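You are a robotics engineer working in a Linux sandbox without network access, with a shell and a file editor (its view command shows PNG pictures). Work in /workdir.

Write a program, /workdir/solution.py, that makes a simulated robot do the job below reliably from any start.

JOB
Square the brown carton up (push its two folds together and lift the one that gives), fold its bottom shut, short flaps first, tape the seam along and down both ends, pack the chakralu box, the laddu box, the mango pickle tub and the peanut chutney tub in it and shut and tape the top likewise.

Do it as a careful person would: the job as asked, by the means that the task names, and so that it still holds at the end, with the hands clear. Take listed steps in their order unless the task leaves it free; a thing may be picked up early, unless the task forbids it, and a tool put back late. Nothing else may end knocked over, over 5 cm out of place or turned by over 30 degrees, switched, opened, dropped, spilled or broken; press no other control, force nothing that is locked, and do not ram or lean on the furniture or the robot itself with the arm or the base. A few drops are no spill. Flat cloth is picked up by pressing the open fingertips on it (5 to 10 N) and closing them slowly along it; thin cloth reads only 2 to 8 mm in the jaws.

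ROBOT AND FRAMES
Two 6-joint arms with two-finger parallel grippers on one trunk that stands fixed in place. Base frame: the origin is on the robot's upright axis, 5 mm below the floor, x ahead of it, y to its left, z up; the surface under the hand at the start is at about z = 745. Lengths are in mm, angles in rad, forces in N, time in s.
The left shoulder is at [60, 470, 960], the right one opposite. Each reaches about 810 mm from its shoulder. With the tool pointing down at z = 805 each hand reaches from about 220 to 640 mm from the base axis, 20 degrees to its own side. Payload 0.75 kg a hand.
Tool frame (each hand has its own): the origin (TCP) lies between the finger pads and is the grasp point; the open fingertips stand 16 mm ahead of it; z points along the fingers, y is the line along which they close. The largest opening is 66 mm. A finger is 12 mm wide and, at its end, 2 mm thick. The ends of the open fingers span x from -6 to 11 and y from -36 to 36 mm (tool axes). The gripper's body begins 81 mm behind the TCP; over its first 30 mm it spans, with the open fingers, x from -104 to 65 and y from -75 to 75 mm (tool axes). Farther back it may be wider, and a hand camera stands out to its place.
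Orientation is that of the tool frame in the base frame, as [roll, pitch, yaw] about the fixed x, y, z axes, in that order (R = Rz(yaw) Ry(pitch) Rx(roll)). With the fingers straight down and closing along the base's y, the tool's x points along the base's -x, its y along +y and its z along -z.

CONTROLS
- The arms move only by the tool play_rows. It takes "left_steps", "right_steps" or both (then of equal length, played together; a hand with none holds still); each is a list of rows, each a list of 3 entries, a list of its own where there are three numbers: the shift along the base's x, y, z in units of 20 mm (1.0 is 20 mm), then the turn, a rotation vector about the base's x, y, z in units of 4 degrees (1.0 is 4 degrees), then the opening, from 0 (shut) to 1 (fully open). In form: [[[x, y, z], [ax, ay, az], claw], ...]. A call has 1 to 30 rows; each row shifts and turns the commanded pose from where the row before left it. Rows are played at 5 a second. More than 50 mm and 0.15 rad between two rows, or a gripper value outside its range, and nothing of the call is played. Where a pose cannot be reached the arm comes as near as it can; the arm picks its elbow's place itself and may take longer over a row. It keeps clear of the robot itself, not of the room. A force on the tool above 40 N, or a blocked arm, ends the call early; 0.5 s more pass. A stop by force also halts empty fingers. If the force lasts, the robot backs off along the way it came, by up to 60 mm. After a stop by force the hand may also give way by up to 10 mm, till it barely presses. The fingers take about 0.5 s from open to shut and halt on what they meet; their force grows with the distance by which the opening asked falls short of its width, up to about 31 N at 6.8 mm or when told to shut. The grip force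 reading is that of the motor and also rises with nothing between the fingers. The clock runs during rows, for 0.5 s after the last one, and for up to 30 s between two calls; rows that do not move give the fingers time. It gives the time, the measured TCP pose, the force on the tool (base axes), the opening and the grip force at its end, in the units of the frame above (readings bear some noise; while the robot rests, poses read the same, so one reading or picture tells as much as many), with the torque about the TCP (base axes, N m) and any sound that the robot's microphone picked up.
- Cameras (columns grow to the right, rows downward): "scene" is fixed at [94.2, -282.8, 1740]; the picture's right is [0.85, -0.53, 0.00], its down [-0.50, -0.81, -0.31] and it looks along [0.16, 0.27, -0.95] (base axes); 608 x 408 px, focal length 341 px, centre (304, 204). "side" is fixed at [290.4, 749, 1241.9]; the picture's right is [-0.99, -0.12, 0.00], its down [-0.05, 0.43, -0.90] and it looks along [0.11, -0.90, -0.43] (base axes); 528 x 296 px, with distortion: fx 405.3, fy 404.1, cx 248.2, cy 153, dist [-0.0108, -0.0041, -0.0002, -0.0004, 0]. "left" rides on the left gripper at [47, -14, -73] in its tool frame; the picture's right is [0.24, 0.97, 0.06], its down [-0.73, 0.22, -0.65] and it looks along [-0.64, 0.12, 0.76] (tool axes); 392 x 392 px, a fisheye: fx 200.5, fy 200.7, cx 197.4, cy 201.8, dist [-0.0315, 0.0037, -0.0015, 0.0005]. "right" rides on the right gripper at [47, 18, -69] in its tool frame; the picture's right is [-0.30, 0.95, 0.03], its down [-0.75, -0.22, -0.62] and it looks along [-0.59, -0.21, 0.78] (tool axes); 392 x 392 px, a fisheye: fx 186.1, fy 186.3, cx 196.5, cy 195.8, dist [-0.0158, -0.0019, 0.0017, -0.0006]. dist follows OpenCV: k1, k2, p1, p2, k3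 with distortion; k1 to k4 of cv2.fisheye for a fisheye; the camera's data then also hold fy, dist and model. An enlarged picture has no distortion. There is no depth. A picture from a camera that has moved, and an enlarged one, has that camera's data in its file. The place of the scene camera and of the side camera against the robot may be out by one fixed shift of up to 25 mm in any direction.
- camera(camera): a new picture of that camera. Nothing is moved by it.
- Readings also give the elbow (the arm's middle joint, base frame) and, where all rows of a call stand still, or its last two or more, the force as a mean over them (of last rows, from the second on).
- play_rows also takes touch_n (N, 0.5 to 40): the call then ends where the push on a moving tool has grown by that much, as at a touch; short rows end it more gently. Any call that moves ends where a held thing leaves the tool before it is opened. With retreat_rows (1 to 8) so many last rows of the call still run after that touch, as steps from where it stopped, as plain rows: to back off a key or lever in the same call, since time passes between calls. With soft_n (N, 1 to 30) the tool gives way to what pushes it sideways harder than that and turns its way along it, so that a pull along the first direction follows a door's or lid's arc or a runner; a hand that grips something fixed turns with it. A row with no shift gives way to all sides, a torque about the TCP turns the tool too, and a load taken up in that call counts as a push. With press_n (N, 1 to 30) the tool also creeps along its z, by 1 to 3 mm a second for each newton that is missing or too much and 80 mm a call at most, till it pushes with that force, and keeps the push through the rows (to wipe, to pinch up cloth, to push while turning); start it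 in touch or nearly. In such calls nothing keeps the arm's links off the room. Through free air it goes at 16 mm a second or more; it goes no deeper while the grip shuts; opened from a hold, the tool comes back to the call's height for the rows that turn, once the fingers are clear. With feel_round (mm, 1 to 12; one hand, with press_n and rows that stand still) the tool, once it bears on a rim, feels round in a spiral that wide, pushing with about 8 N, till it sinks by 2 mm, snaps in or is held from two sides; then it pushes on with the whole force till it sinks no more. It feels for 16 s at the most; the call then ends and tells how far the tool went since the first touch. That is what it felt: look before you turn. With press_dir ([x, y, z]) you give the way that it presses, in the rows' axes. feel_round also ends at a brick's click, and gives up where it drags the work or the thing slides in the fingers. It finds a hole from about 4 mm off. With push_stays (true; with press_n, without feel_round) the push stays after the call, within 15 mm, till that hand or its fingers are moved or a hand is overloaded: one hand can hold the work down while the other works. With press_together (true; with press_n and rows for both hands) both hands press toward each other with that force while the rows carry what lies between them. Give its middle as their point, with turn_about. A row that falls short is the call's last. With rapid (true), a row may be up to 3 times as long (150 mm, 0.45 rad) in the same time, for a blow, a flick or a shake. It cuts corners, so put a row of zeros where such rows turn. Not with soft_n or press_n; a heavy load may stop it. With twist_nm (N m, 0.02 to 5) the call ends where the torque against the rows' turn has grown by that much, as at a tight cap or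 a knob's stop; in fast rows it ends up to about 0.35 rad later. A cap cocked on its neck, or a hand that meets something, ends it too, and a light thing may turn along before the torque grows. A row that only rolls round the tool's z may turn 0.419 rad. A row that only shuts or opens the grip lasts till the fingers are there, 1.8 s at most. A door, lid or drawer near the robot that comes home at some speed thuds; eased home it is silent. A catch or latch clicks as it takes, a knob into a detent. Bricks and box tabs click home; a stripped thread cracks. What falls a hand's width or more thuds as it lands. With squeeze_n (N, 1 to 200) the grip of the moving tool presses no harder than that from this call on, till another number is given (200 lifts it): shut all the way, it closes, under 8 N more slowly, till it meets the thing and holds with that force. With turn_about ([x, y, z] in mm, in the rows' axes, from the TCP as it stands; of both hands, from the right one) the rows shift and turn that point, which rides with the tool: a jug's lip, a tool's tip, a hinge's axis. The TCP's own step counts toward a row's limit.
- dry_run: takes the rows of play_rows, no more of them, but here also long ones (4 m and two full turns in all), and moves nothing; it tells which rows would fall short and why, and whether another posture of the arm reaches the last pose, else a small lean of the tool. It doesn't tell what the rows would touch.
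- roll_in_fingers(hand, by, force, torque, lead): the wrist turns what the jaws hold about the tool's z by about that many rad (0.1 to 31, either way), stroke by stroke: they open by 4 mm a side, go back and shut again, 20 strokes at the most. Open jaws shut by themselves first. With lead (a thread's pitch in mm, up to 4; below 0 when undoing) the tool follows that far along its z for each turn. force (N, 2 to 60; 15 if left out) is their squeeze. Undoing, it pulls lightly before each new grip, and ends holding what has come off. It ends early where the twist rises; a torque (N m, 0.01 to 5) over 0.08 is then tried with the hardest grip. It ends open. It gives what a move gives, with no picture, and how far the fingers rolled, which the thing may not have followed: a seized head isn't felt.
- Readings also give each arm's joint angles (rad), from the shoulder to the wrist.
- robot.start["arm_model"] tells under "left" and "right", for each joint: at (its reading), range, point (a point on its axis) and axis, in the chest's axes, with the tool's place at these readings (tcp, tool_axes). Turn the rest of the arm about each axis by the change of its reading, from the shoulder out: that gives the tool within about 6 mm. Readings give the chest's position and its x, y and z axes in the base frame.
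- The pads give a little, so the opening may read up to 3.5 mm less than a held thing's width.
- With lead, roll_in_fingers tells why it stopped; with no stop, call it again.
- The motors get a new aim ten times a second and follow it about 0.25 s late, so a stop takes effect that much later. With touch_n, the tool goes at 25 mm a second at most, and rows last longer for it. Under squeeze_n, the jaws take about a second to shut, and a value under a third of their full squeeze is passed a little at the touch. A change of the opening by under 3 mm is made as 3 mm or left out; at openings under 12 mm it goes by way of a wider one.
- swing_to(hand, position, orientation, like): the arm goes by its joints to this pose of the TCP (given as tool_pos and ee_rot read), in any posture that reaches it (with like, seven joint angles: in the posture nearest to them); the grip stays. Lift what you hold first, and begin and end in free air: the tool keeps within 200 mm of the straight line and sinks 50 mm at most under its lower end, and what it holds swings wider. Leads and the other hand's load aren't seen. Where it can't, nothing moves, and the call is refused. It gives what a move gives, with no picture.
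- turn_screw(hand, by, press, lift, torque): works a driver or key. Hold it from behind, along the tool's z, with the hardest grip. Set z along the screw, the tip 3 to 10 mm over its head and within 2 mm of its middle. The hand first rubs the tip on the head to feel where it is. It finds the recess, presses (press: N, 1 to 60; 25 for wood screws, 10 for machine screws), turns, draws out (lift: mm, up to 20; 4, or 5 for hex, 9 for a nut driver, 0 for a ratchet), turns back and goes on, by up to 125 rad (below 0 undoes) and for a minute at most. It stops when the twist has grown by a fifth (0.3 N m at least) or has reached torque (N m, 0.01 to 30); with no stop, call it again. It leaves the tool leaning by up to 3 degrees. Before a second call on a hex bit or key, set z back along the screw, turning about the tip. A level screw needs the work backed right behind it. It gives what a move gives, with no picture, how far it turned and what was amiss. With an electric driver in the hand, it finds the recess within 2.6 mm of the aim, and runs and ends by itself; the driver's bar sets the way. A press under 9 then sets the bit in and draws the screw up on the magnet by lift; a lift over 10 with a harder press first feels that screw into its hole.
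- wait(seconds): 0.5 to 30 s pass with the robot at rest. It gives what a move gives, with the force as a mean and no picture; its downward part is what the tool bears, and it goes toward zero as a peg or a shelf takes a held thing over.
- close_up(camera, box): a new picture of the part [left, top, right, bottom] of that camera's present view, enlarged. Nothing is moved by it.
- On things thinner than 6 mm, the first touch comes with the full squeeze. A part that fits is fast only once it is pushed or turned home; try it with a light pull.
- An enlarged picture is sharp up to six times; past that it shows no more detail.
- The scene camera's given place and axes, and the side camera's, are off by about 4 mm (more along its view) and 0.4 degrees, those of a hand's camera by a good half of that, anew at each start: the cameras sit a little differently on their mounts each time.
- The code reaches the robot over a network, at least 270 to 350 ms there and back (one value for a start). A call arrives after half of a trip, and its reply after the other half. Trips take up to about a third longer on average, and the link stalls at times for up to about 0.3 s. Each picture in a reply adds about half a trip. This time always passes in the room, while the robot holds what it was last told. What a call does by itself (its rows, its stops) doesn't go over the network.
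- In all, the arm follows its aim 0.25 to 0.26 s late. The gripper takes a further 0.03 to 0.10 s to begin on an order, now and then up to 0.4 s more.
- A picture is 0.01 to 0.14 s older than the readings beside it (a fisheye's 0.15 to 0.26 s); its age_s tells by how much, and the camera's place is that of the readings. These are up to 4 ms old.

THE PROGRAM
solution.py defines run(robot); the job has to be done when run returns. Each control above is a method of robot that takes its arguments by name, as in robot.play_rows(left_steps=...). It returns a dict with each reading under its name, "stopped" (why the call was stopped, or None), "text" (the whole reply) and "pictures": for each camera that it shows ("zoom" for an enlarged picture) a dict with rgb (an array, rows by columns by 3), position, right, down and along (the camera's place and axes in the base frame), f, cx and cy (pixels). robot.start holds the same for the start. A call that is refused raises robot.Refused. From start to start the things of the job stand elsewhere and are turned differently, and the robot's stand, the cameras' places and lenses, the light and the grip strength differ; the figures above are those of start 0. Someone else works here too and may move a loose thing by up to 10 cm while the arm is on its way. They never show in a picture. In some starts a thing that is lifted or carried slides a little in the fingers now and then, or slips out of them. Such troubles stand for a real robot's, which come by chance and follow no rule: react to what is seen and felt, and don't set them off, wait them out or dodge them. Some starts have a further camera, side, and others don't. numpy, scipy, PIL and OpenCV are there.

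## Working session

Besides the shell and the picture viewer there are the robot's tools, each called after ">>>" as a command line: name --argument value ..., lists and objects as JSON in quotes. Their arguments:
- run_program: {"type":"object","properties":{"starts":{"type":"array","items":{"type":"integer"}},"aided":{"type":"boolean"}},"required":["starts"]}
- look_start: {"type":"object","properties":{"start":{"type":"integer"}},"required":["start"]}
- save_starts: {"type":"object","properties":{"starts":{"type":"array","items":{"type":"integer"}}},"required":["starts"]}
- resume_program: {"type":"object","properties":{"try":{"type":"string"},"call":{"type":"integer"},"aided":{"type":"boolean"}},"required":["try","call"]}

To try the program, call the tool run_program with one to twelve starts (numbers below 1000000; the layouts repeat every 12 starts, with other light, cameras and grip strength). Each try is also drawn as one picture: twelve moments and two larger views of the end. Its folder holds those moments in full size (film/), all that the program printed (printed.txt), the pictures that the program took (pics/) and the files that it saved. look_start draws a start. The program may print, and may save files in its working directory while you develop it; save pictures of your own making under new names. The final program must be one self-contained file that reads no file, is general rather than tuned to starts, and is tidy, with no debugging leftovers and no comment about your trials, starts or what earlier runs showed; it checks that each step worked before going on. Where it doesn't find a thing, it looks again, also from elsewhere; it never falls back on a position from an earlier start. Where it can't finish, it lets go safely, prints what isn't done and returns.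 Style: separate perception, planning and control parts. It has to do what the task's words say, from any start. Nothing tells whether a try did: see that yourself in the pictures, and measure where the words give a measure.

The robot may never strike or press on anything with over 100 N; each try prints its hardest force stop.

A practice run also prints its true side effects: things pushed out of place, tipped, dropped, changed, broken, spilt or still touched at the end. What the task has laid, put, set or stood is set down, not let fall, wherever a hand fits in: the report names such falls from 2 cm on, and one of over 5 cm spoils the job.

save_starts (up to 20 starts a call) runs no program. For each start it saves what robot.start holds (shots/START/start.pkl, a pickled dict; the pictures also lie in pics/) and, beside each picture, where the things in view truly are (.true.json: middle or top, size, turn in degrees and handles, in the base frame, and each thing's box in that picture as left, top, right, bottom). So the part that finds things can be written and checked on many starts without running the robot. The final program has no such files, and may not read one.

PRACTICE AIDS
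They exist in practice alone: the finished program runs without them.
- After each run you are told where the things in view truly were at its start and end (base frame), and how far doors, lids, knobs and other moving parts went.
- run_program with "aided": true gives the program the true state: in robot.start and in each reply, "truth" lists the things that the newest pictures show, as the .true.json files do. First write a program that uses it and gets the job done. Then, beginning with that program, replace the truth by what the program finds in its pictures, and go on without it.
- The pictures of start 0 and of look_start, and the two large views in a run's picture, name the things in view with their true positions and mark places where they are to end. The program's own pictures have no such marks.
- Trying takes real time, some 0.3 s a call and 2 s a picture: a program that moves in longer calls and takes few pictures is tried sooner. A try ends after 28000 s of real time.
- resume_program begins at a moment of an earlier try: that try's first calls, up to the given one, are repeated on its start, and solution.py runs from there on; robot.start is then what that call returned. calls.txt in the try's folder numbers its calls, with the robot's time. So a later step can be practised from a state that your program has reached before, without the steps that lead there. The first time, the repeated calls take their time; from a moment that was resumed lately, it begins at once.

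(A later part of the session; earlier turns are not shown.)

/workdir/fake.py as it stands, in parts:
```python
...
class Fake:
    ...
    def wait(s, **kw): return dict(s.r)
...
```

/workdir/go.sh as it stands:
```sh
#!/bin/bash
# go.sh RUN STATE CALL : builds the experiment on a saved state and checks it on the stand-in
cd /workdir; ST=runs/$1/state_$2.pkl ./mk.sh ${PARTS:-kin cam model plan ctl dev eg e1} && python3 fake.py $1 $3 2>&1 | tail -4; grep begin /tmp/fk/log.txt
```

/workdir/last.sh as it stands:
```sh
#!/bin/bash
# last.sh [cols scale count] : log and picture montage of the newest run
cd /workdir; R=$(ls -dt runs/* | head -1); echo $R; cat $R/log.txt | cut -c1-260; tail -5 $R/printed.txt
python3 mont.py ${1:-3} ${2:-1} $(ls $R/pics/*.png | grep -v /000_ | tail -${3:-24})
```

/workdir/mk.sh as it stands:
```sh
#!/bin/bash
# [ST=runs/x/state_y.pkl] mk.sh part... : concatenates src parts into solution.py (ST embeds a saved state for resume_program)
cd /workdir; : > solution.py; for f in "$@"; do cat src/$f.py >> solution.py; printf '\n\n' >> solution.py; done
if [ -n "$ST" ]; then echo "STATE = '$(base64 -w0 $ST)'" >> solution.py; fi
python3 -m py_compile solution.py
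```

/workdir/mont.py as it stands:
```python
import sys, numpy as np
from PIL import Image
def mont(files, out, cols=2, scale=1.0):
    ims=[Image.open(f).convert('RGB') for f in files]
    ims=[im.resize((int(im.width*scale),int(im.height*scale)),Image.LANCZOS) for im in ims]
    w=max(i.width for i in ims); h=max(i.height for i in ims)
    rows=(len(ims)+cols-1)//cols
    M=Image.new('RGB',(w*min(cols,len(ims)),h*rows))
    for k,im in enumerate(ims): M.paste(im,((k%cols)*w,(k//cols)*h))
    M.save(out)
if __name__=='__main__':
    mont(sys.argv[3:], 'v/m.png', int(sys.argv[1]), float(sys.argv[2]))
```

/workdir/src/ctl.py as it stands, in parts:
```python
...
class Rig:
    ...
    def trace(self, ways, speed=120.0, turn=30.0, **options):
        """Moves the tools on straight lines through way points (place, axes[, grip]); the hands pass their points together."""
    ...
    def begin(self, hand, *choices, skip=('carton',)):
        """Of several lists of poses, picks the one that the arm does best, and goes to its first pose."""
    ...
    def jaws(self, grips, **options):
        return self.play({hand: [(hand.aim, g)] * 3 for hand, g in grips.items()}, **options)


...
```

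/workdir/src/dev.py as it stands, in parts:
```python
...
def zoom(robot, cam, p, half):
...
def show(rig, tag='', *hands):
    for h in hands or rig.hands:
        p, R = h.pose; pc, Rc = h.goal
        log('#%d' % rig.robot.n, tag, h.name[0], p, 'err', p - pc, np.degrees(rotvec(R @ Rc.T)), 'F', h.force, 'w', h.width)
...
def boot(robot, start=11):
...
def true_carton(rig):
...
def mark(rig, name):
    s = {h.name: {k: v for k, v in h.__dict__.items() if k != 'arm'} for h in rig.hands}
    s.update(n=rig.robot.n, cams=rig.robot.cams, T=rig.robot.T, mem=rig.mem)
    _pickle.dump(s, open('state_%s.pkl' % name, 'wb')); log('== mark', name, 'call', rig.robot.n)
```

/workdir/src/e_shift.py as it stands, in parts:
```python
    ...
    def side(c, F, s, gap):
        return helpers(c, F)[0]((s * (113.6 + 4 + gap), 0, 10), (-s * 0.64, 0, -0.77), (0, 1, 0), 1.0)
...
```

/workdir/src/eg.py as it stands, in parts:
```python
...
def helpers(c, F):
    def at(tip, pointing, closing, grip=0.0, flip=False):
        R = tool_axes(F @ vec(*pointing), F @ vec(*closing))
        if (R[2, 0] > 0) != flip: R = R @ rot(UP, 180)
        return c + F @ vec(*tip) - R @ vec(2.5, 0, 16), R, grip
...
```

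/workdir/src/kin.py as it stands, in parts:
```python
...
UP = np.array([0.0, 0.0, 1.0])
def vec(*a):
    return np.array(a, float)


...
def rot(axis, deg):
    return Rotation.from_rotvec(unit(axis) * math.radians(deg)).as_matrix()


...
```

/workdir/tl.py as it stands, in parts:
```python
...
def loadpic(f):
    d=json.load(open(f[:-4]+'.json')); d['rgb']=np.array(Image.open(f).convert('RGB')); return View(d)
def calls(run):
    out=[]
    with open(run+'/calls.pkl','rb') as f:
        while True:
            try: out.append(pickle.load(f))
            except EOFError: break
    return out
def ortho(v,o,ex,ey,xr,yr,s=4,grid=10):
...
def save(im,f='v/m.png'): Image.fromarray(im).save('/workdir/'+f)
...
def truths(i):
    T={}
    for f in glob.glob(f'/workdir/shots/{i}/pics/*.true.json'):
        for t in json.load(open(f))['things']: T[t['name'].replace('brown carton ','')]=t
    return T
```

```bash
cd /workdir && for f in e_sq e_t1 e_short e_long e_shift e_gun e_tape1 e_tape2 e1; do echo "## $f"; cat src/$f.py; done; cat fake.py ol.py tl.py
```

```text
## e_sq
def run(robot):
    robot, rig = boot(robot); L, Rt = rig.hands
    F = rot(UP, -79.4); o = vec(446, 51, 741.8); u, v = F[:, 0], F[:, 1]
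    dz = {-1: 0.35, 1: 2.96}
    def tip(pu, pz, side, lean=30):
        d = -side * u * math.sin(math.radians(lean)) - UP * math.cos(math.radians(lean))
        R = tool_axes(d, -u)
        return o + u * pu - 15 * v + UP * (pz + dz[side]) - d * 16, R, 0.0
    def where(tag):
        log(tag, *[x for h, s in ((L, -1), (Rt, 1)) for x in (F.T @ (h.pose[0] + 16 * h.pose[1][:, 2] - o) - UP * dz[s], h.force)])
    def look(tag):
        where(tag); zoom(robot, 'side', o + u * 50 + 70 * UP, 170); cshow(robot)
    rig.move({L: tip(-128, 80, -1), Rt: tip(274, 80, 1)})
    zl, zr = 2, 7.5
    rig.move({L: tip(-128, zl, -1), Rt: tip(274, zr, 1)}, speed=60)
    rig.arrive({L: tip(-116, zl, -1), Rt: tip(265, zr, 1)}, speed=20, within=0.5); where('level')
    rig.move({L: tip(-108, zl, -1), Rt: tip(255, zr, 1)}, speed=20); where('touch')
    rig.move({L: tip(-95, zl, -1), Rt: tip(232, zr + 12, 1)}, speed=20); where('squeezed')
    def arc(t, down=0):
        s = np.interp(t, [5, 20, 50, 80], [28, 16, 6, 0]); a = math.radians(t)
        return tip(shift(t) + 110 + 150 * math.cos(a) + 1.5 - s, 150 * math.sin(a) + 3 - down, 1)
    shift = lambda t: np.interp(t, [30, 80], [0, 60])
    def stop(t):
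        return tip(shift(t) - 111 + np.interp(t, [5, 20, 50, 80], [16, 8, 2, 0]), zl, -1, np.interp(t, [30, 80], [30, 37]))
    ts = np.arange(10, 86, 5)
    rig.trace({Rt: [arc(a) for a in ts], L: [stop(a) for a in ts]}, speed=40); look('arc 85')
    rig.move({Rt: arc(85, 18)}, speed=40); where('pressed')
    rig.trace({L: [tip(-90, 30, -1), tip(-220, 120, -1)]}); look('left off')
    mark(rig, 'sq')
    rig.trace({Rt: [arc(a, np.interp(a, [95, 115], [18, 6])) for a in range(90, 126, 5)]}, speed=40); look('125')
    rig.trace({Rt: [arc(a, -6) for a in (125, 120, 115, 110, 105, 100)] + [arc(100, -30)]}, speed=30); look('off')
    rig.wait(10); look('later')
    mark(rig, 'open')
## e_t1
def run(robot):
    robot, rig = boot(robot); L, Rt = rig.hands
    def look(cam='side'):
        zoom(robot, cam, vec(440, -20, 880), 190); return true_carton(rig)
    c, F = look('scene')
    def hold(c, F, side, gap):
        R = tool_axes(-side * F[:, 0], F @ vec(0, 1, -1))
        if R[:, 0] @ F[:, 1] > 0: R = R @ rot(UP, 180)
        return c + F @ vec(side * (113.6 + 16 + gap), 40, 12), R, 1.0
    S = {L: -1, Rt: 1}
    c1 = vec(425, -70, rig.table + 126.5); F1 = rot(UP, -67)
    Fm = rot(F[:, 0], -90) @ F
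    way = [(c + UP * 25, F)] + [(c * vec(1, 1, 0) + UP * (rig.table + 20 + 79 * math.cos(math.radians(a)) + 126.5 * math.sin(math.radians(a))), rot(F[:, 0], -a) @ F) for a in range(10, 91, 10)]
    w = rotvec(F1 @ Fm.T); cm = way[-1][0]
    way += [(cm + (c1 + UP * 20 - cm) * t, from_rotvec(w * t) @ Fm) for t in (0.2, 0.4, 0.6, 0.8, 1)] + [(c1, F1)]
    rig.jaws({L: 1, Rt: 1})
    for h in S:
        rig.begin(h, [hold(c, F, S[h], 25)] + [hold(a, b, S[h], -8) for a, b in way] + [hold(c1, F1, S[h], 20)])
    rig.move({h: hold(c, F, S[h], 4) for h in S}, speed=40); show(rig, 'near')
    rig.move({h: hold(c, F, S[h], -8) for h in S}, speed=30); show(rig, 'held'); look()
    rig.trace({h: [hold(a, b, S[h], -8) for a, b in way[:5]] for h in S}, speed=80); look()
    rig.trace({h: [hold(a, b, S[h], -8) for a, b in way[5:]] for h in S}, speed=80); show(rig, 'set'); look()
    rig.move({h: hold(c1, F1, S[h], 20) for h in S}, speed=40); look('scene')
    mark(rig, 'stand')
## e_short
def run(robot):
    robot, rig = boot(robot); L, Rt = rig.hands
    def look(cam='side'):
        zoom(robot, cam, vec(425, -70, 920), 170); return true_carton(rig)
    c, F = look('scene'); F = rot(UP, math.degrees(math.atan2(F[1, 0], F[0, 0])))
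    S = {L: -1, Rt: 1}
    def short(side, a, gap=0, flip=1, r=36):
        t = math.radians(a); lean = math.radians(np.interp(a, [0, 135], [45, 20]))
        g = 1.8 + 2 + gap
        tip = vec(side * (111.8 - r * math.sin(t) + g * math.cos(t)), 0, 46.5 + r * math.cos(t) + g * math.sin(t))
        R = tool_axes(F @ vec(-side * math.sin(lean), 0, -math.cos(lean)), flip * F[:, 0])
        return c + F @ tip - R @ vec(2.5, 0, 16), R, 0.0
    rig.jaws({L: 0, Rt: 0}); fl = {}
    for h in S:
        ch = [[short(S[h], 0, 15, f)] + [short(S[h], a, 0, f) for a in range(0, 136, 15)] for f in (1, -1)]
        fl[h] = 1 if rig.begin(h, *ch) is ch[0] else -1
    rig.trace({h: [short(S[h], a, 0, fl[h]) for a in range(0, 91, 15)] for h in S}, speed=40); show(rig); look()
    rig.move({h: short(S[h], 40, 5, fl[h]) for h in S}, speed=30); look()
    rig.trace({h: [short(S[h], a, -4 * (a > 100), fl[h]) for a in range(60, 136, 15)] for h in S}, speed=40); show(rig); look()
    rig.trace({h: [short(S[h], a, 0, fl[h]) for a in (120, 105, 90, 60)] + [short(S[h], 60, 25, fl[h])] for h in S}, speed=30); look('scene')
    mark(rig, 'short')
## e_long
def run(robot):
    robot, rig = boot(robot); L, Rt = rig.hands
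    def look(cam='side'):
        zoom(robot, cam, vec(425, -70, 920), 170); return true_carton(rig)
    c, F = look('scene'); F = rot(UP, math.degrees(math.atan2(F[1, 0], F[0, 0])))
    def at(tip, pointing, closing, grip=0.0, flip=False):
        R = tool_axes(F @ vec(*pointing), F @ vec(*closing))
        if (R[2, 0] > 0) != flip: R = R @ rot(UP, 180)
        return c + F @ vec(*tip) - R @ vec(2.5, 0, 16), R, grip
    def arc(a, gap, r=62):
        t = math.radians(a); g = 4.8 + gap
        return 76.8 - r * math.sin(t) + g * math.cos(t), 50.5 + r * math.cos(t) + g * math.sin(t)
    def far(a, gap=0):
        v, z = arc(a, gap); return at((-80, v, z), (0.8, np.interp(a, [0, 60], [-0.25, 0]), -0.6), (0, 1, 0))
    def near(a, gap=0):
        v, z = arc(a, gap + 2); return at((-45, -v, z), (-0.05, 0.6, -0.8), (1, 0, 0), 1.0)
    def wedge(z, grip):
        return at((0, -27, z), (0, 0.1, -1), (1, 0, 0), grip, True)
    def brace(gap):
        return at((-50, 78.6 + 3 + gap, 40), (0.72, -0.4, -0.55), (0, 1, 0))
    rig.begin(L, [far(0, 15)] + [far(a) for a in range(0, 91, 15)])
    rig.jaws({Rt: 0.72})
    rig.begin(Rt, [wedge(110, 0.72), wedge(30, 0.72)])
    rig.move({Rt: wedge(40, 0.72)}, speed=50); show(rig, '', Rt); look()
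    rig.move({Rt: wedge(30, 0.8)}, speed=15); show(rig, '', Rt); look()
    rig.move({Rt: wedge(24, 0.87)}, speed=10); show(rig, '', Rt); look()
    rig.move({Rt: wedge(26, 1.0)}, speed=3); show(rig, '', Rt); look()
    rig.trace({L: [far(a) for a in range(0, 61, 10)]}, speed=40); show(rig); look('scene')
    if 0 < robot.T['back bottom flap']['now'] < 35: return
    rig.trace({L: [far(70), far(80), far(90), far(90, -15)]}, speed=40); show(rig); look('scene')
    rig.jaws({Rt: 0.4}); rig.move({Rt: wedge(150, 0.4)}); rig.jaws({Rt: 1})
    rig.begin(Rt, [near(0, 15)] + [near(a) for a in range(0, 91, 15)])
    rig.trace({L: [far(a) for a in (90, 75, 60, 45)] + [far(45, 20)]}, speed=40); c, F = look('scene')
    mark(rig, 'far')
    rig.begin(L, [brace(20), brace(0)], skip=()); rig.move({L: brace(0)}, speed=30)
    rig.trace({Rt: [near(a) for a in range(0, 21, 10)]}, speed=40); show(rig); look()
    rig.trace({Rt: [near(a) for a in range(30, 51, 10)]}, speed=40); show(rig); look('scene')
    rig.trace({Rt: [near(a) for a in range(60, 91, 10)] + [near(90, -15)]}, speed=40); show(rig); look('scene')
    rig.wait(10)
    rig.trace({Rt: [near(a) for a in (90, 75, 60, 45)] + [near(45, 25)], L: [brace(20)]}, speed=30); look('scene')
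    mark(rig, 'tent')
## e_shift
def run(robot):
    robot, rig = boot(robot); L, Rt = rig.hands
    def look(cam='side'):
        zoom(robot, cam, vec(445, -70, 920), 170); return true_carton(rig)
    c, F = look('scene'); F = rot(UP, math.degrees(math.atan2(F[1, 0], F[0, 0]))); at, gun = helpers(c, F)
    S = {L: -1, Rt: 1}
    def side(c, F, s, gap):
        return helpers(c, F)[0]((s * (113.6 + 4 + gap), 0, 10), (-s * 0.64, 0, -0.77), (0, 1, 0), 1.0)
    c1, F1 = vec(420, -65, c[2]), rot(UP, -68)
    for h in S: rig.begin(h, [side(c, F, S[h], 20), side(c, F, S[h], -5), side(c1, F1, S[h], -5), side(c1, F1, S[h], 20)]); rig.jaws({h: 1})
    rig.move({h: side(c, F, S[h], -5) for h in S}, speed=30)
    rig.move({h: side(c1, F1, S[h], -5) for h in S}, speed=30)
    rig.move({h: side(c1, F1, S[h], 20) for h in S}, speed=30)
    c, F = look('scene'); F = rot(UP, math.degrees(math.atan2(F[1, 0], F[0, 0]))); at, gun = helpers(c, F)
    mark(rig, 'tent')
## e_gun
def run(robot):
    robot, rig = boot(robot); L, Rt = rig.hands
    def look(cam='side'):
        zoom(robot, cam, vec(445, -70, 920), 170); return true_carton(rig)
    c, F = look('scene'); F = rot(UP, math.degrees(math.atan2(F[1, 0], F[0, 0]))); at, gun = helpers(c, F)
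    hold = lambda z, grip: at((-75, 0, z), (0.85, -0.3, -0.43), (0.33, 0.94, 0), grip)
    rig.begin(L, [hold(115, 0.8), hold(40, 0.5)]); rig.jaws({L: 0.8})
    t = robot.T['red tape gun']; g = np.array(t['centre']); G = rot(UP, t['yaw'])
    grasp = g + G @ GL; R = G @ DOWN
    nl = vec(141.5, -61, -29); nose = g + G @ nl
    way = []
    for a in range(5, 76, 5):
        Gk = G @ rot((0, 1, 0), 20 * math.sin(math.radians(a))) @ rot((1, 0, 0), a)
        way.append((nose + Gk @ (GL - nl), Gk @ DOWN))
    Gk = G @ rot((0, 1, 0), 20) @ rot((1, 0, 0), 90)
    top = (nose + Gk @ (GL - nl) + 60 * UP, Gk @ DOWN)
    rig.begin(Rt, [(grasp + UP * 70, R), (grasp, R)] + way + [top], skip=('red tape gun',))
    rig.jaws({Rt: 0.7}); rig.move({Rt: (grasp, R, 0.7)}, speed=60)
    rig.jaws({Rt: 0}); show(rig, 'shut', Rt)
    Rt.load = DOWN.T @ (vec(20, 0, -3) - GL), 1.5
    rig.trace({Rt: way}, speed=60, turn=20)
    Rt.load = Rt.load[0], 2.5
    rig.move({Rt: top}, speed=60, turn=20); show(rig, 'lifted', Rt)
    del rig.room.things['red tape gun']; Rt.cargo = gun_cargo()
    goal = [q for q in Rt.arm.solutions(gun(160, 60, 85)[0] - Rt.base, gun(160, 60, 85)[1]) if q[4] < 0][0]
    log(np.degrees(Rt.aim), np.degrees(goal))
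    via = np.radians([0, -5, 92, 90, 0, 0]); via[5] = (goal[5] + Rt.aim[5]) / 2
    for a, b in ((Rt.aim, via), (via, goal)):
        qs = np.linspace(a, b, 8); log(100 * Rt.arm.frames(qs)[1][:, 2, 2], rig.room.clearance(Rt, qs))
    via[4] = 0.25; rig.move({Rt: Rt.place(via)}); log(np.degrees(Rt.aim)); rig.leap(Rt, via * vec(1, 1, 1, 1, -1, 1)); rig.swing({Rt: goal})
    rig.move({Rt: gun(150, 5, 85)})
    show(rig, 'ready'); look('scene'); robot.camera(camera='right')
    mark(rig, 'gun')
    rig.trace({L: [hold(80, 0.8), hold(60, 0.6), hold(40, 0.5)]}, speed=30); show(rig, '', L); look('scene')
    mark(rig, 'held')
## e_tape1
def run(robot):
    robot, rig = boot(robot); L, Rt = rig.hands
    def look(cam='side'):
        zoom(robot, cam, vec(455, -90, 920), 150); tshow(robot, 'red tape gun'); return true_carton(rig)
    c, F = look('scene'); F = rot(UP, math.degrees(math.atan2(F[1, 0], F[0, 0]))); at, gun = helpers(c, F)
    known = set(robot.T)
    rig.move({Rt: gun(126, 5, 85)}, speed=20); show(rig, '', Rt); look('scene')
    rig.move({Rt: gun(112, 5, 85)}, speed=20); show(rig, '', Rt); look('scene')
    rig.move({Rt: gun(112, 48, 85)}, speed=20); show(rig, '', Rt); look('scene')
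    rig.trace({Rt: [gun(110, 58, 82), gun(100, 60, 80), gun(70, 54, 80)]}, speed=20); show(rig, '', Rt); look('scene')
    rig.trace({Rt: [gun(20, 54, 80)]}, speed=20); show(rig, '', Rt); look('scene'); robot.camera(camera='right')
    log(set(robot.T) - known)
    mark(rig, 'half')
## e_tape2
def run(robot):
    robot, rig = boot(robot); L, Rt = rig.hands
    def look(cam='side'):
        zoom(robot, cam, vec(440, -60, 900), 160); return true_carton(rig)
    c, F = look('scene'); F = rot(UP, math.degrees(math.atan2(F[1, 0], F[0, 0]))); at, gun = helpers(c, F)
    def go(u, z, p, speed=15):
        rig.move({Rt: gun(u, z, p, -5)}, speed=speed, turn=12)
        q, R = Rt.pose; log((u, z, round(p)), F.T @ (q + R @ DOWN.T @ (ROLLER - GL) - c), F.T @ Rt.force)
    hold = lambda u, v, z, grip: at((u, v, z), (0.85, -0.3, -0.43), (0.33, 0.94, 0), grip)
    pin = lambda z: at((-70, 52, z), (0.45, -0.55, -0.7), (0.77, 0.63, 0), 0)
    rig.move({L: hold(-75, 0, 25, 0.5)}, speed=30)
    go(135, -25, 85); go(95, -25, 85)
    for z in (-10, 0, 10, 20, 30, 40, 50): go(95, z, 85)
    go(95, 60, 83); go(80, 50, 80)
    for u in (70, 60, 50, 40): go(u, 42, 80)
    rig.move({L: hold(-75, 0, 80, 0.5)}, speed=30); rig.move({L: pin(75)}); rig.move({L: pin(30)}, speed=30); show(rig, '', L)
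    look('scene'); mark(rig, 'pin')
    for u in range(20, -101, 20): go(u, 42, np.interp(u, [-100, 40], [48, 80]))
    look('scene')
    for u, z in ((-115, 42), (-122, 40), (-116, 33), (-104, 25), (-102, 15), (-102, 5)): go(u, z, 48)
    look()
    go(-130, 5, 48); go(-150, 15, 48); go(-160, 100, 48, 40)
    rig.move({L: pin(100)}); look(); look('scene')
    mark(rig, 'taped')
## e1
def run(robot):
    robot, rig = boot(robot); L, Rt = rig.hands
    def look(cam='side'):
        zoom(robot, cam, vec(425, -70, 920), 190); return true_carton(rig)
    c, F = look('scene'); F = rot(UP, math.degrees(math.atan2(F[1, 0], F[0, 0])))
    S = {L: -1, Rt: 1}
    def short(side, a, gap=0, flip=1, r=55):
        t = math.radians(a); g = -(1.8 + 2 + gap)
        tip = vec(side * (111.8 - r * math.sin(t) + g * math.cos(t)), 0, 46.5 + r * math.cos(t) + g * math.sin(t))
        R = tool_axes(F @ vec(0.05 if side < 0 else 0, 0.3 if side > 0 else 0, -1), flip * F[:, 0])
        return c + F @ tip - R @ vec(2.5, 0, 16), R, 0.0
    rig.jaws({L: 0, Rt: 0}); fl = {}
    for h in S:
        ch = [[short(S[h], 0, 22, f, 90), short(S[h], 0, 22, f)] + [short(S[h], a, 0, f) for a in range(0, -106, -15)] for f in (1, -1)]
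        fl[h] = 1 if rig.begin(h, *ch) is ch[0] else -1
    rig.trace({h: [short(S[h], 0, 22, fl[h])] + [short(S[h], a, 0, fl[h]) for a in range(0, -46, -15)] for h in S}, speed=40); show(rig); look('scene')
    rig.trace({h: [short(S[h], a, 0, fl[h]) for a in range(-60, -106, -15)] for h in S}, speed=40); show(rig); look('scene')
    rig.wait(10); show(rig)
    rig.trace({h: [short(S[h], a, 0, fl[h]) for a in range(-90, 1, 15)] + [short(S[h], 0, 22, fl[h]), short(S[h], 0, 22, fl[h], 90)] for h in S}, speed=40); look('scene')
    rig.wait(10); look('scene')
    mark(rig, 'out')
# kinematics-only stand-in for the robot: python3 fake.py RUN CALL  (catches reach errors and typos before a real try)
import sys, os, pickle, numpy as np
from tl import calls
run, call = sys.argv[1], int(sys.argv[2])
C = [c for c in calls('runs/' + run) if c[0] <= call]
last = [c[3] for c in C if 'left_tool_pos' in c[3]][-1]
truth = {}
for c in C:
    for t in c[3].get('truth') or []: truth[t['name']] = t
os.makedirs('/tmp/fk', exist_ok=True); os.chdir('/tmp/fk')
G = {}; exec(compile(open('/workdir/solution.py').read(), 'solution.py', 'exec'), G)
Rot = G['Rotation']
class Fake:
    class Refused(Exception): pass
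    def __init__(s):
        s.r = dict(last, stopped=None, text='', truth=list(truth.values())); s.start = dict(s.r)
        s.start['pictures'] = {k: dict(p, rgb=np.zeros((400, 600, 3), np.uint8)) for k, p in last.get('pictures', {}).items()}
        s.h = {h: G['Hand'](h, s.r) for h in G['HANDS']}
        s.told = {h: s.h[h].told for h in s.h}
        if G.get('STATE'):
            import base64; st = pickle.loads(base64.b64decode(G['STATE'])); s.told = {h: st[h]['told'] for h in s.h}
    def put(s, h, near=None):
        H = s.h[h]; q = H.arm.ik(*s.told[h], G['joints_of'](s.r, h) if near is None else near)
        if q is None or H.arm.margin(q) < 0: print('OUT OF REACH', h, s.told[h][0]); return
        q = q + H.SAG_PER_NM * H.arm.gravity(q); p, R = H.arm.fk(q)
        s.r.update({h + '_tool_pos': p, h + '_ee_rot': Rot.from_matrix(R).as_euler('xyz'), h + '_joint angles': np.insert(q, 2, 0)})
    def play_rows(s, **kw):
        for h in s.h:
            for d, w, g in kw.get(h + '_steps', []):
                p, R = s.told[h]; s.told[h] = p + np.array(d) * 20, Rot.from_rotvec(np.radians(w) * 4).as_matrix() @ R
                s.put(h); s.r[h + '_gripper_width'] = 66 * g
        return dict(s.r)
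    def swing_to(s, hand, position, orientation, like):
        s.told[hand] = np.array(position), Rot.from_euler('xyz', orientation).as_matrix(); s.put(hand, np.delete(like, 2)); return dict(s.r)
    def wait(s, **kw): return dict(s.r)
    def camera(s, camera, **kw):
        p = dict(rgb=np.zeros((400, 400, 3), np.uint8), position=[0, 0, 2000], right=[1, 0, 0], down=[0, -1, 0], along=[0, 0, -1], f=300, cx=200, cy=200)
        return dict(text='', pictures={camera: p, 'zoom': p}, truth=s.r['truth'])
    close_up = camera
G['run'](Fake()); print('fake ok')
# offline: loads the library parts
import sys, pickle
for _f in ('kin','cam','model','plan','ctl','eg'): exec(open(f'/workdir/src/{_f}.py').read())
np.set_printoptions(precision=0,suppress=True,linewidth=200)
import sys, json, pickle, glob, os
for _f in ('kin','cam'): exec(open(f'/workdir/src/{_f}.py').read())
from PIL import Image
np.set_printoptions(precision=1,suppress=True,linewidth=200)
def loadpic(f):
    d=json.load(open(f[:-4]+'.json')); d['rgb']=np.array(Image.open(f).convert('RGB')); return View(d)
def calls(run):
    out=[]
    with open(run+'/calls.pkl','rb') as f:
        while True:
            try: out.append(pickle.load(f))
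            except EOFError: break
    return out
def ortho(v,o,ex,ey,xr,yr,s=4,grid=10):
    xs=np.arange(xr[0],xr[1],1/s); ys=np.arange(yr[1],yr[0],-1/s)
    P=o+xs[None,:,None]*ex+ys[:,None,None]*ey
    uv=v.project(P).astype(np.float32)-0.5
    im=cv2.remap(v.rgb,uv[...,0],uv[...,1],cv2.INTER_CUBIC)
    im=np.clip(im*1.6,0,255).astype(np.uint8)
    if grid:
        for x in range(int(np.ceil(xr[0]/grid))*grid,xr[1],grid):
            for y in range(int(np.ceil(yr[0]/grid))*grid,yr[1],grid):
                cv2.circle(im,(int((x-xr[0])*s),int((yr[1]-y)*s)),2 if x%50==0 and y%50==0 else 0,(0,255,255),-1)
            if x%50==0: cv2.putText(im,str(x),(int((x-xr[0])*s),12),0,0.4,(255,255,0))
        for y in range(int(np.ceil(yr[0]/50))*50,yr[1],50): cv2.putText(im,str(y),(0,int((yr[1]-y)*s)),0,0.4,(255,255,0))
    return im
def save(im,f='v/m.png'): Image.fromarray(im).save('/workdir/'+f)
def lastrun(k=1): return sorted(glob.glob('/workdir/runs/*'),key=lambda p:int(os.path.basename(p).split('_')[0]))[-k]
def truths(i):
    T={}
    for f in glob.glob(f'/workdir/shots/{i}/pics/*.true.json'):
        for t in json.load(open(f))['things']: T[t['name'].replace('brown carton ','')]=t
    return T
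```

View /workdir/start0/pics/000_scene.png

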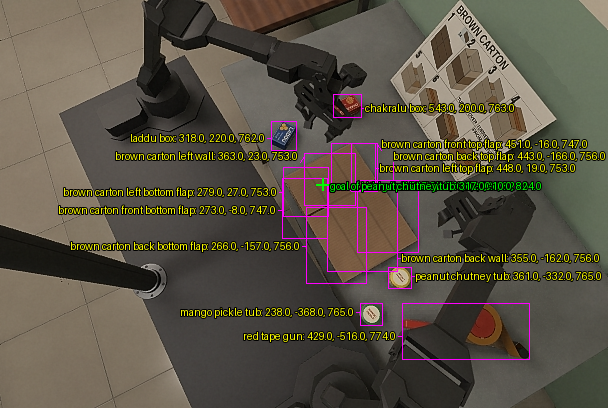

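View /workdir/start0/pics/000_side.png

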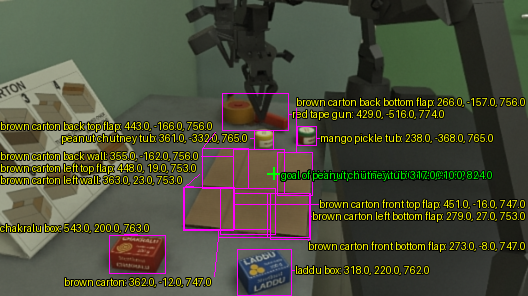

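```bash
cd /workdir && cat > src/e1.py <<'EOF'
def run(robot):
    robot, rig = boot(robot); L, Rt = rig.hands
    def look(cam='side'):
        zoom(robot, cam, vec(425, -70, 920), 190); return true_carton(rig)
    c, F = look('scene'); F = rot(UP, math.degrees(math.atan2(F[1, 0], F[0, 0]))); at, gun = helpers(c, F)
    S = {L: -1, Rt: 1}
    def short(side, a, gap=0, r=58):
        t = math.radians(a); g = -(1.8 + 2 + gap + np.interp(a, [-50, 0], [0, 20]))
        lean = math.radians(np.interp(a, [-90, 0], [10, 30]))
        return at((side * (111.8 - r * math.sin(t) + g * math.cos(t)), 0, 46.5 + r * math.cos(t) + g * math.sin(t)), (-side * math.sin(lean), 0, -math.cos(lean)), (0, 1, 0), 0.5)
    rig.jaws({L: 0.5, Rt: 0.5})
    for h in S:
        rig.begin(h, [short(S[h], 0, 12, 90), short(S[h], 0, 12)] + [short(S[h], a) for a in range(0, -106, -15)])
    rig.trace({h: [short(S[h], 0, 12)] + [short(S[h], a) for a in range(0, -46, -15)] for h in S}, speed=40); show(rig); look('scene')
    rig.trace({h: [short(S[h], a) for a in range(-60, -106, -15)] for h in S}, speed=40); show(rig); look('scene')
    rig.wait(10); show(rig)
    rig.trace({h: [short(S[h], a) for a in range(-90, 1, 15)] + [short(S[h], 0, 12), short(S[h], 0, 12, 90)] for h in S}, speed=40); look('scene')
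    rig.wait(10); look('scene')
    mark(rig, 'out')
EOF
./go.sh 023_start11 stand 37
```

```text
fake ok
begin left gap 12 [ 49.   25.6  67.2  10.7  58.9 -21.9]
begin right gap 14 [  27.9   32.8   54.8 -150.2  -89.3   96.1]
```

>>> resume_program --try "023_start11" --call 37 --aided true

```text
start 11: the program ran to its end; ended at 141 s after 15 calls; force stops 0; side effects: none; picture: runs/038_start11/film.png
truly, at the start (base frame, mm): brown carton middle [446.0, 51.0, 744.0], turned -79.0 degrees; chakralu box middle [569.0, 262.0, 762.0], turned -157.0 degrees; brown carton inside top [402.0, 43.0, 820.0], turned -79.0 degrees; laddu box middle [435.0, 315.0, 760.0], turned -155.0 degrees; mango pickle tub middle [531.0, -264.0, 761.0], turned -56.0 degrees; peanut chutney tub middle [350.0, -313.0, 761.0], turned -83.0 degrees; brown carton back bottom flap middle [386.0, -113.0, 753.0], turned to 0.0 degrees (shut 90.0, open 0.0); brown carton back wall middle [474.0, -96.0, 753.0], turned to 178.0 degrees (shut 90.0, open 0.0); brown carton left bottom flap middle [356.0, 70.0, 750.0], turned to 0.0 degrees (shut 90.0, open 0.0); brown carton front bottom flap middle [359.0, 35.0, 744.0], turned to 0.0 degrees (shut 90.0, open 0.0); brown carton left wall middle [440.0, 85.0, 750.0], turned to 2.0 degrees (shut 90.0, open 0.0); brown carton back top flap middle [561.0, -80.0, 753.0], turned to 0.0 degrees (shut 90.0, open 0.0); brown carton left top flap middle [523.0, 101.0, 750.0], turned to 0.0 degrees (shut 90.0, open 0.0); brown carton front top flap middle [533.0, 67.0, 744.0], turned to 0.0 degrees (shut 90.0, open 0.0); red tape gun middle [482.0, -432.0, 771.0], turned -3.0 degrees
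truly, at the end (base frame, mm): brown carton middle [353.0, -104.0, 868.0], turned -66.0 degrees; chakralu box middle [569.0, 262.0, 762.0], turned -157.0 degrees; brown carton inside top [423.0, -73.0, 913.0], turned -66.0 degrees; laddu box middle [435.0, 315.0, 760.0], turned -155.0 degrees; mango pickle tub middle [534.0, -264.0, 761.0], turned -56.0 degrees; peanut chutney tub middle [350.0, -313.0, 761.0], turned -83.0 degrees; brown carton right bottom flap middle [482.0, -205.0, 935.0], turned to -58.8 degrees (shut 90.0, open 0.0); brown carton left bottom flap middle [364.0, 59.0, 935.0], turned to -58.9 degrees (shut 90.0, open 0.0); brown carton back bottom flap middle [493.0, -42.0, 957.0], turned to 0.0 degrees (shut 90.0, open 0.0); brown carton front bottom flap middle [353.0, -104.0, 957.0], turned to 0.0 degrees (shut 90.0, open 0.0); brown carton right wall middle [469.0, -175.0, 868.0], turned to 89.8 degrees (shut 90.0, open 0.0); brown carton left wall middle [377.0, 29.0, 868.0], turned to 89.8 degrees (shut 90.0, open 0.0); brown carton back wall middle [493.0, -42.0, 868.0], turned to 90.2 degrees (shut 90.0, open 0.0); brown carton right top flap middle [469.0, -175.0, 783.0], turned to -0.0 degrees (shut 90.0, open 0.0); brown carton left top flap middle [377.0, 29.0, 783.0], turned to 0.0 degrees (shut 90.0, open 0.0); brown carton back top flap middle [493.0, -42.0, 779.0], turned to 0.3 degrees (shut 90.0, open 0.0)
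truly, parts that move: brown carton back bottom flap turns from 90 (shut) to 0 (open) degrees: 0 at the start, 0 to 0 on the way, 0 at the end; brown carton back wall turns from 90 (shut) to 0 (open) degrees: 178 at the start, 45 to 178 on the way, 90.2 at the end; brown carton left bottom flap turns from 90 (shut) to 0 (open) degrees: 0 at the start, -99.4 to 0 on the way, -58.9 at the end; brown carton front bottom flap turns from 90 (shut) to 0 (open) degrees: 0 at the start, 0 to 0 on the way, 0 at the end; brown carton left wall turns from 90 (shut) to 0 (open) degrees: 2 at the start, 2 to 135 on the way, 89.8 at the end; brown carton back top flap turns from 90 (shut) to 0 (open) degrees: 0 at the start, 0 to 0.3 on the way, 0.3 at the end; brown carton left top flap turns from 90 (shut) to 0 (open) degrees: 0 at the start, 0 to 0 on the way, 0 at the end; brown carton front top flap turns from 90 (shut) to 0 (open) degrees: 0 at the start, 0 to 0.5 on the way, 0.5 at the end
```

```bash
cd /workdir && ./last.sh 4 0.5 4
```

```text
runs/038_start11
    carton [425.5 -73.5 868. ] az -66.5 up [0.0, -0.0, 1.0] skew 88.2 [[0, 0, 0, 0], [0, 0, 0, 0]] n 11 res 0.5
begin left gap 27 [ 51.7  24.6  68.3   8.7  58.3 -17.5]
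begin right gap 27 [  27.8   28.9   60.8 -150.1  -88.1   94. ]
#44  l [365.7  64.5 985. ] err [ 0.7 -1.2  9.5] [-0.6 -0.9  0.9] F [ 10.4 -13.1   4.2] w 32.9
#44  r [ 484.6 -206.9  982.7] err [-1.4  5.8  7.2] [ 0.9 -0.7  0.4] F [8.8 6.2 5.7] w 32.9
    carton [423.4 -72.1 868.1] az -65.8 up [0.0, 0.0, 1.0] skew 90.0 [[0, -42, 0, -38], [0, 0, 0, 0]] n 11 res 0.7
#46  l [360.1  81.6 924.2] err [ 2.  -0.   4.8] [-0.  -0.9  0.7] F [ 2.5 -1.2  7. ] w 32.9
#46  r [ 494.4 -227.1  926.9] err [1.4 1.5 7.5] [ 0.5 -0.7 -0.3] F [1.6 1.3 7.3] w 32.9
    carton [423.1 -72.6 868.1] az -65.7 up [0.0, -0.0, 1.0] skew 89.8 [[0, -99, 0, -99], [0, 0, 0, 0]] n 11 res 0.6
#48  l [360.2  81.5 923.4] err [ 2.1 -0.1  4. ] [-0.  -0.9  0.7] F [ 2.6 -1.9  7. ] w 32.9
#48  r [ 494.3 -227.1  926.1] err [1.3 1.5 6.7] [ 0.5 -0.7 -0.3] F [1.9 0.9 6.7] w 32.9
    carton [423.  -73.  868.1] az -65.8 up [0.0, -0.0, 1.0] skew 89.8 [[0, -59, 0, -59], [0, 0, 0, 0]] n 11 res 0.8
    carton [423.  -73.  868.1] az -65.8 up [0.0, -0.0, 1.0] skew 89.8 [[0, -59, 0, -59], [0, 0, 0, 0]] n 11 res 0.8
== mark out call 52
```

View /workdir/v/m.png

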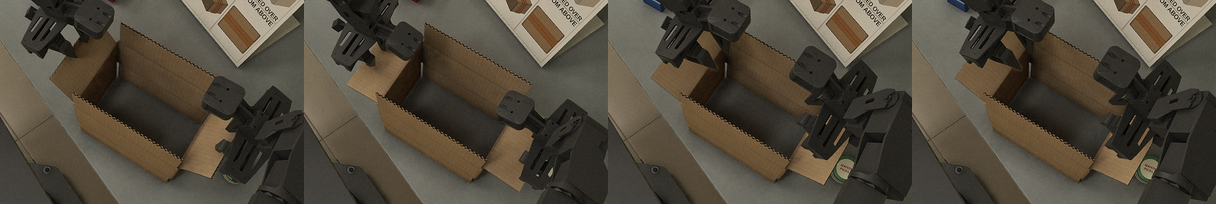

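```bash
cd /workdir && cp src/e1.py src/e_out.py && cat > /tmp/a.py <<'EOF'
import sys; sys.path.insert(0,'/workdir')
from tl import *
ims=[]
for i in range(12):
    T=truths(i); v=loadpic(f'/workdir/shots/{i}/pics/000_scene.png')
    c=T['brown carton']; z=c['centre'][2]-2
    print(i, np.round(c['centre']), c['yaw'], *[(n[:3], np.round(T[n]['centre'][:2]).astype(int).tolist(), round(T[n]['yaw'])) if n in T else None for n in ('chakralu box','laddu box','mango pickle tub','peanut chutney tub','red tape gun')], os.path.exists(f'/workdir/shots/{i}/pics/000_side.png'))
    im=ortho(v,vec(0,0,z),vec(0,-1,0),vec(1,0,0),(-450,650),(100,800),s=0.36,grid=0)
    F=rot(UP,-60); P=np.array([vec(405,-62,0)+F@vec(a*114,b*79,0) for a,b in ((1,1),(1,-1),(-1,-1),(-1,1))])
    cv2.polylines(im,[np.int32(np.c_[(-P[:,1]+450)*.36,(800-P[:,0])*.36])],True,(0,255,0))
    cv2.putText(im,str(i),(5,20),0,0.6,(255,0,0),2); ims.append(im)
save(np.vstack([np.hstack(ims[k:k+4]) for k in (0,4,8)]))
EOF
python3 /tmp/a.py
```

```text
0 [362. -12. 747.] -93.0 ('cha', [543, 200], 178) ('lad', [318, 220], -150) ('man', [238, -368], -81) ('pea', [361, -332], -88) ('red', [429, -516], -39) True
1 [414.  67. 738.] -104.0 ('cha', [590, 280], -1) ('lad', [387, 285], 2) ('man', [445, -371], -57) ('pea', [375, -293], -87) None True
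2 [437.  61. 743.] -82.0 ('cha', [386, 256], -31) ('lad', [482, 213], 0) ('man', [313, -324], -91) ('pea', [239, -401], -112) ('red', [419, -451], 74) True
3 [403. -88. 738.] -111.0 ('cha', [324, 263], -19) ('lad', [302, -395], -170) ('man', [227, -347], -100) ('pea', [530, 184], -77) ('red', [537, -444], 44) True
4 [389.  53. 740.] -73.0 ('cha', [255, 243], 15) ('lad', [404, 298], -2) ('man', [225, -286], -56) ('pea', [243, -365], -86) None TrueTraceback (most recent call last):
  File "/tmp/a.py", line 6, in <module>
    c=T['brown carton']; z=c['centre'][2]-2
      ~^^^^^^^^^^^^^^^^
KeyError: 'brown carton'
```

View /workdir/v/m.png

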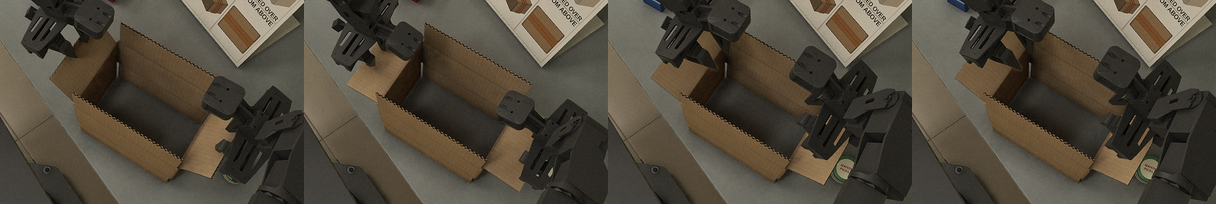

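```bash
cd /workdir && sed -i "s/c=T\['brown carton'\]/c=T.get('brown carton') or T.get('front bottom flap') or T['left wall']/; s/c\['yaw'\], \*/c.get('yaw'), */" /tmp/a.py && python3 /tmp/a.py | tail -7; ls runs | tr '\n' ' '
```

```text
5 [379.  68. 740.] None ('cha', [428, 282], -16) ('lad', [561, 305], 19) ('man', [372, -268], -38) ('pea', [465, -295], -96) None True
6 [452.  68. 746.] -113.0 ('cha', [493, 277], -174) ('lad', [307, 266], -167) ('man', [349, -254], -78) ('pea', [306, -375], -58) ('red', [550, -310], 48) True
7 [339.  80. 740.] -84.0 ('cha', [352, 273], 14) ('lad', [308, -376], 166) ('man', [484, 275], -62) ('pea', [468, -323], -86) None True
8 [310.  36. 733.] None ('cha', [411, 295], -8) ('lad', [504, 370], -25) ('man', [329, -281], -72) ('pea', [447, -258], -67) None True
9 [337.  58. 737.] -89.0 ('cha', [312, 256], 34) ('lad', [430, 250], 27) ('man', [353, -395], -113) ('pea', [242, -296], -69) ('red', [560, -366], -45) True
10 [343. -17. 739.] None ('cha', [413, 253], 13) ('lad', [531, 275], 45) ('man', [351, -387], -74) ('pea', [430, -307], -84) None True
11 [446.  51. 744.] -79.0 ('cha', [569, 262], -157) ('lad', [435, 315], -155) ('man', [531, -264], -56) ('pea', [350, -313], -83) ('red', [482, -432], -3) True
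002_start1 003_start11 004_start11 005_start11 005_start4 005_start6 006_start11 007_start11 008_start11 008_start5 009_start11 010_start11 011_start11 012_start11 013_start11 014_start11 015_start11 016_start11 017_start11 018_start11 019_start11 020_start11 021_start11 022_start11 023_start11 024_start11 025_start11 026_start11 027_start11 028_start11 029_start11 030_start11 031_start11 032_start11 033_start11 034_start11 035_start11 036_start11 037_start11 038_start11 
```

View /workdir/v/m.png

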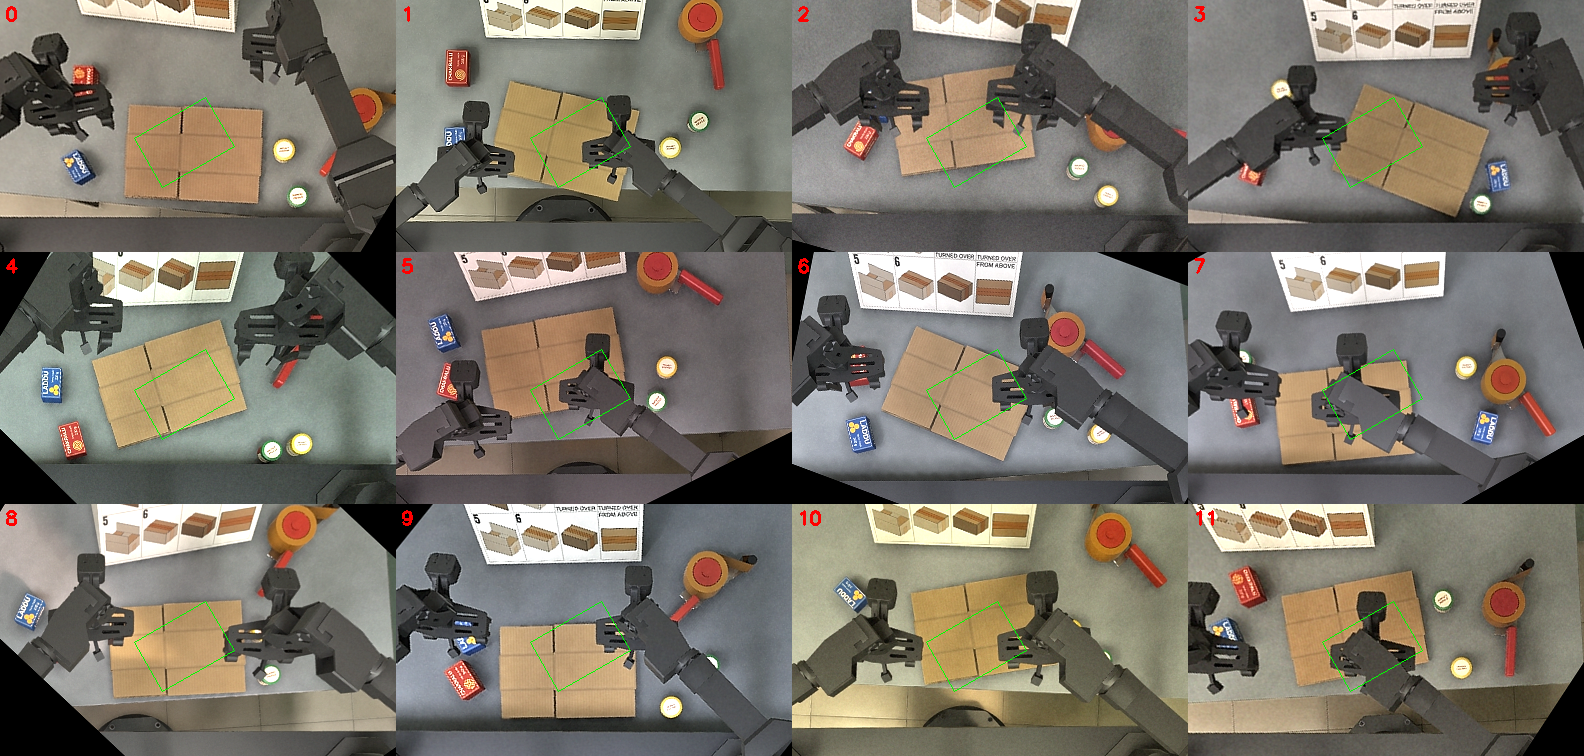

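```bash
cd /workdir
cut -c1-170 runs/032_start11/log.txt | head -24; grep -n "heard" runs/036_start11/log.txt | head -5; python3 - <<'EOF'
import sys; sys.path.insert(0,'/workdir')
from tl import *
C=calls('/workdir/runs/036_start11')
for c in C:
    if 'heard' in c[3].get('text',''): print(c[3].keys()); print(c[3]['text']); break
EOF
```

```text
    carton [428.5 -76.4 868.1] az -65.9 up [-0.0, 0.0, 1.0] skew 88.5 [[0, 82, 0, 81], [0, 0, 0, 0]] n 11 res 0.7
begin left gap 11 [ 32.5  28.7  78.   57.   48.7 -70.6]
begin right gap 30 [  49.2   28.5   61.5   -2.4   84.9 -154.8]
#75  r [400.3 -89.8 927.2] err [ 0.1 -0.7  3.5] [ 0.3 -0.2  0.2] F [1.2 1.2 3.9] w 47.0
    carton [428.6 -76.4 868. ] az -65.9 up [-0.0, 0.0, 1.0] skew 88.5 [[0, 82, 0, 81], [0, 0, 1, 0]] n 11 res 0.7
#77  r [400.3 -89.7 918.9] err [ 0.1 -0.6  5.2] [ 0.6 -0.4  0.3] F [2.2 1.2 5.2] w 51.4
    carton [428.6 -77.  868. ] az -65.7 up [0.0, 0.0, 1.0] skew 88.5 [[0, 88, 0, 87], [0, 0, 1, 0]] n 11 res 0.8
#79  r [400.6 -89.4 915.3] err [ 0.4 -0.3  7.6] [ 0.5 -0.4 -0. ] F [ 5.   1.2 12.9] w 51.4
    carton [428.8 -76.5 868. ] az -65.8 up [-0.0, 0.0, 1.0] skew 88.6 [[0, 91, 0, 90], [0, 0, 1, 0]] n 11 res 0.6
#81  r [400.5 -89.5 917. ] err [ 0.3 -0.4  7.3] [ 0.3 -0.4 -0. ] F [-2.3 -3.1  2.7] w 51.4
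    carton [428.8 -76.5 868. ] az -65.8 up [-0.0, 0.0, 1.0] skew 88.6 [[0, 90, 0, 88], [0, 0, 1, 0]] n 11 res 0.6
#83  l [424.1  22.6 977.8] err [ 9.6  5.3 12.5] [-1.  -0.9  1.2] F [14.4 -5.9  2.1] w 0.0
#83  r [399.6 -88.6 917.2] err [-0.6  0.5  7.5] [ 0.4 -0.2  0.6] F [-0.7  0.9  4.3] w 51.4
    carton [427.8 -75.5 868. ] az -65.2 up [0.0, 0.0, 1.0] skew 88.6 [[0, 90, 44, 88], [0, 0, 1, 0]] n 11 res 0.6
#85  l [406.5   9.  936.8] err [ 1.8 -4.  16.9] [-1.5 -0.9  0.1] F [ 4.3 -1.5 10.2] w 0.0
#85  r [399.6 -88.7 917.1] err [-0.6  0.4  7.4] [ 0.4 -0.2  0.4] F [ 0.9  1.9 -3.1] w 51.8
    carton [427.8 -76.  869.6] az -64.8 up [0.01, -0.01, 1.0] skew 88.8 [[0, 91, 90, 90], [0, 0, 0, 0]] n 11 res 0.7
begin right gap 16 [ 65.9   4.5 104.3 -31.1  44.6  58.1]
    carton [428.  -77.4 868. ] az -64.6 up [0.0, -0.0, 1.0] skew 88.8 [[0, 88, 53, 86], [0, 0, 0, 0]] n 11 res 0.6
== mark far call 93
begin left gap -0 [ 31.6  44.3  65.9  62.2  56.2 -75.8]
#96  l [484.4  16.4 922.1] err [2.5 1.7 3.3] [ 0.3 -0.2  0.5] F [17.4 -7.8 -0.3] w 0.0
#96  r [345.5 -67.6 996.6] err [-0.8 -0.4  3.2] [ 0.1 -0.3 -0.3] F [-9.1 -9.9 -0.4] w 65.9
    carton [428.4 -80.1 881.9] az -62.5 up [0.0, -0.21, 0.98] skew 88.7 [[5, 88, 53, 86], [0, 0, 0, 0]] n 11 res 0.5
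5:#148 play_rows heard: rip, rip
6:#149 play_rows heard: rip, rip
18:#155 play_rows heard: snap | stops so far: 1, the hardest at 40 N | stopped in row 4 (right hand): the force on the tool passed its limit at 40 N (the readings are from after the stop); the commanded pose is now the measured one
dict_keys(['stopped', 'text', 't', 'left_tool_pos', 'left_ee_rot', 'left_ft_force', 'left_moment', 'left_gripper_width', 'left_grasp_force', 'left_joint angles', 'left_elbow', 'right_tool_pos', 'right_ee_rot', 'right_ft_force', 'right_moment', 'right_gripper_width', 'right_grasp_force', 'right_joint angles', 'right_elbow', "right joints allow a turn about the tool's z of", 'chest position', 'chest axes', 'heard', 'truth', 'pictures'])
t: 369.8
left_tool_pos: [392.3, 413.9, 1072.6]
left_ee_rot: [-3.142, 0.164, 3.046]
left_ft_force: [8.8, -2.0, 3.2]
left_moment: [-0.05, -0.23, -0.03]
left_gripper_width: 33.3
left_grasp_force: 0.1
left_joint angles: [0.175, -0.18, 0.0, 1.738, -0.012, 1.422, 0.079]
left_elbow: [65.0, 468.9, 1265.9]
right_tool_pos: [407.8, 46.0, 1112.1]
right_ee_rot: [1.508, -0.93, 2.056]
right_ft_force: [-2.3, -11.3, 3.3]
right_moment: [-0.63, -0.12, 0.31]
right_gripper_width: 21.8
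right_grasp_force: 33.1
right_joint angles: [1.203, 0.436, 0.0, 1.482, 1.185, -0.845, 1.442]
right_elbow: [125.0, -301.0, 1206.9]
right joints allow a turn about the tool's z of: [1.571, -4.538]
chest position: [0.0, 0.2, 960.0]
chest axes: [[1.0, 0.0, 0.0], [0.0, 1.0, 0.0], [0.0, 0.0, 1.0]]
heard: rip, rip
```

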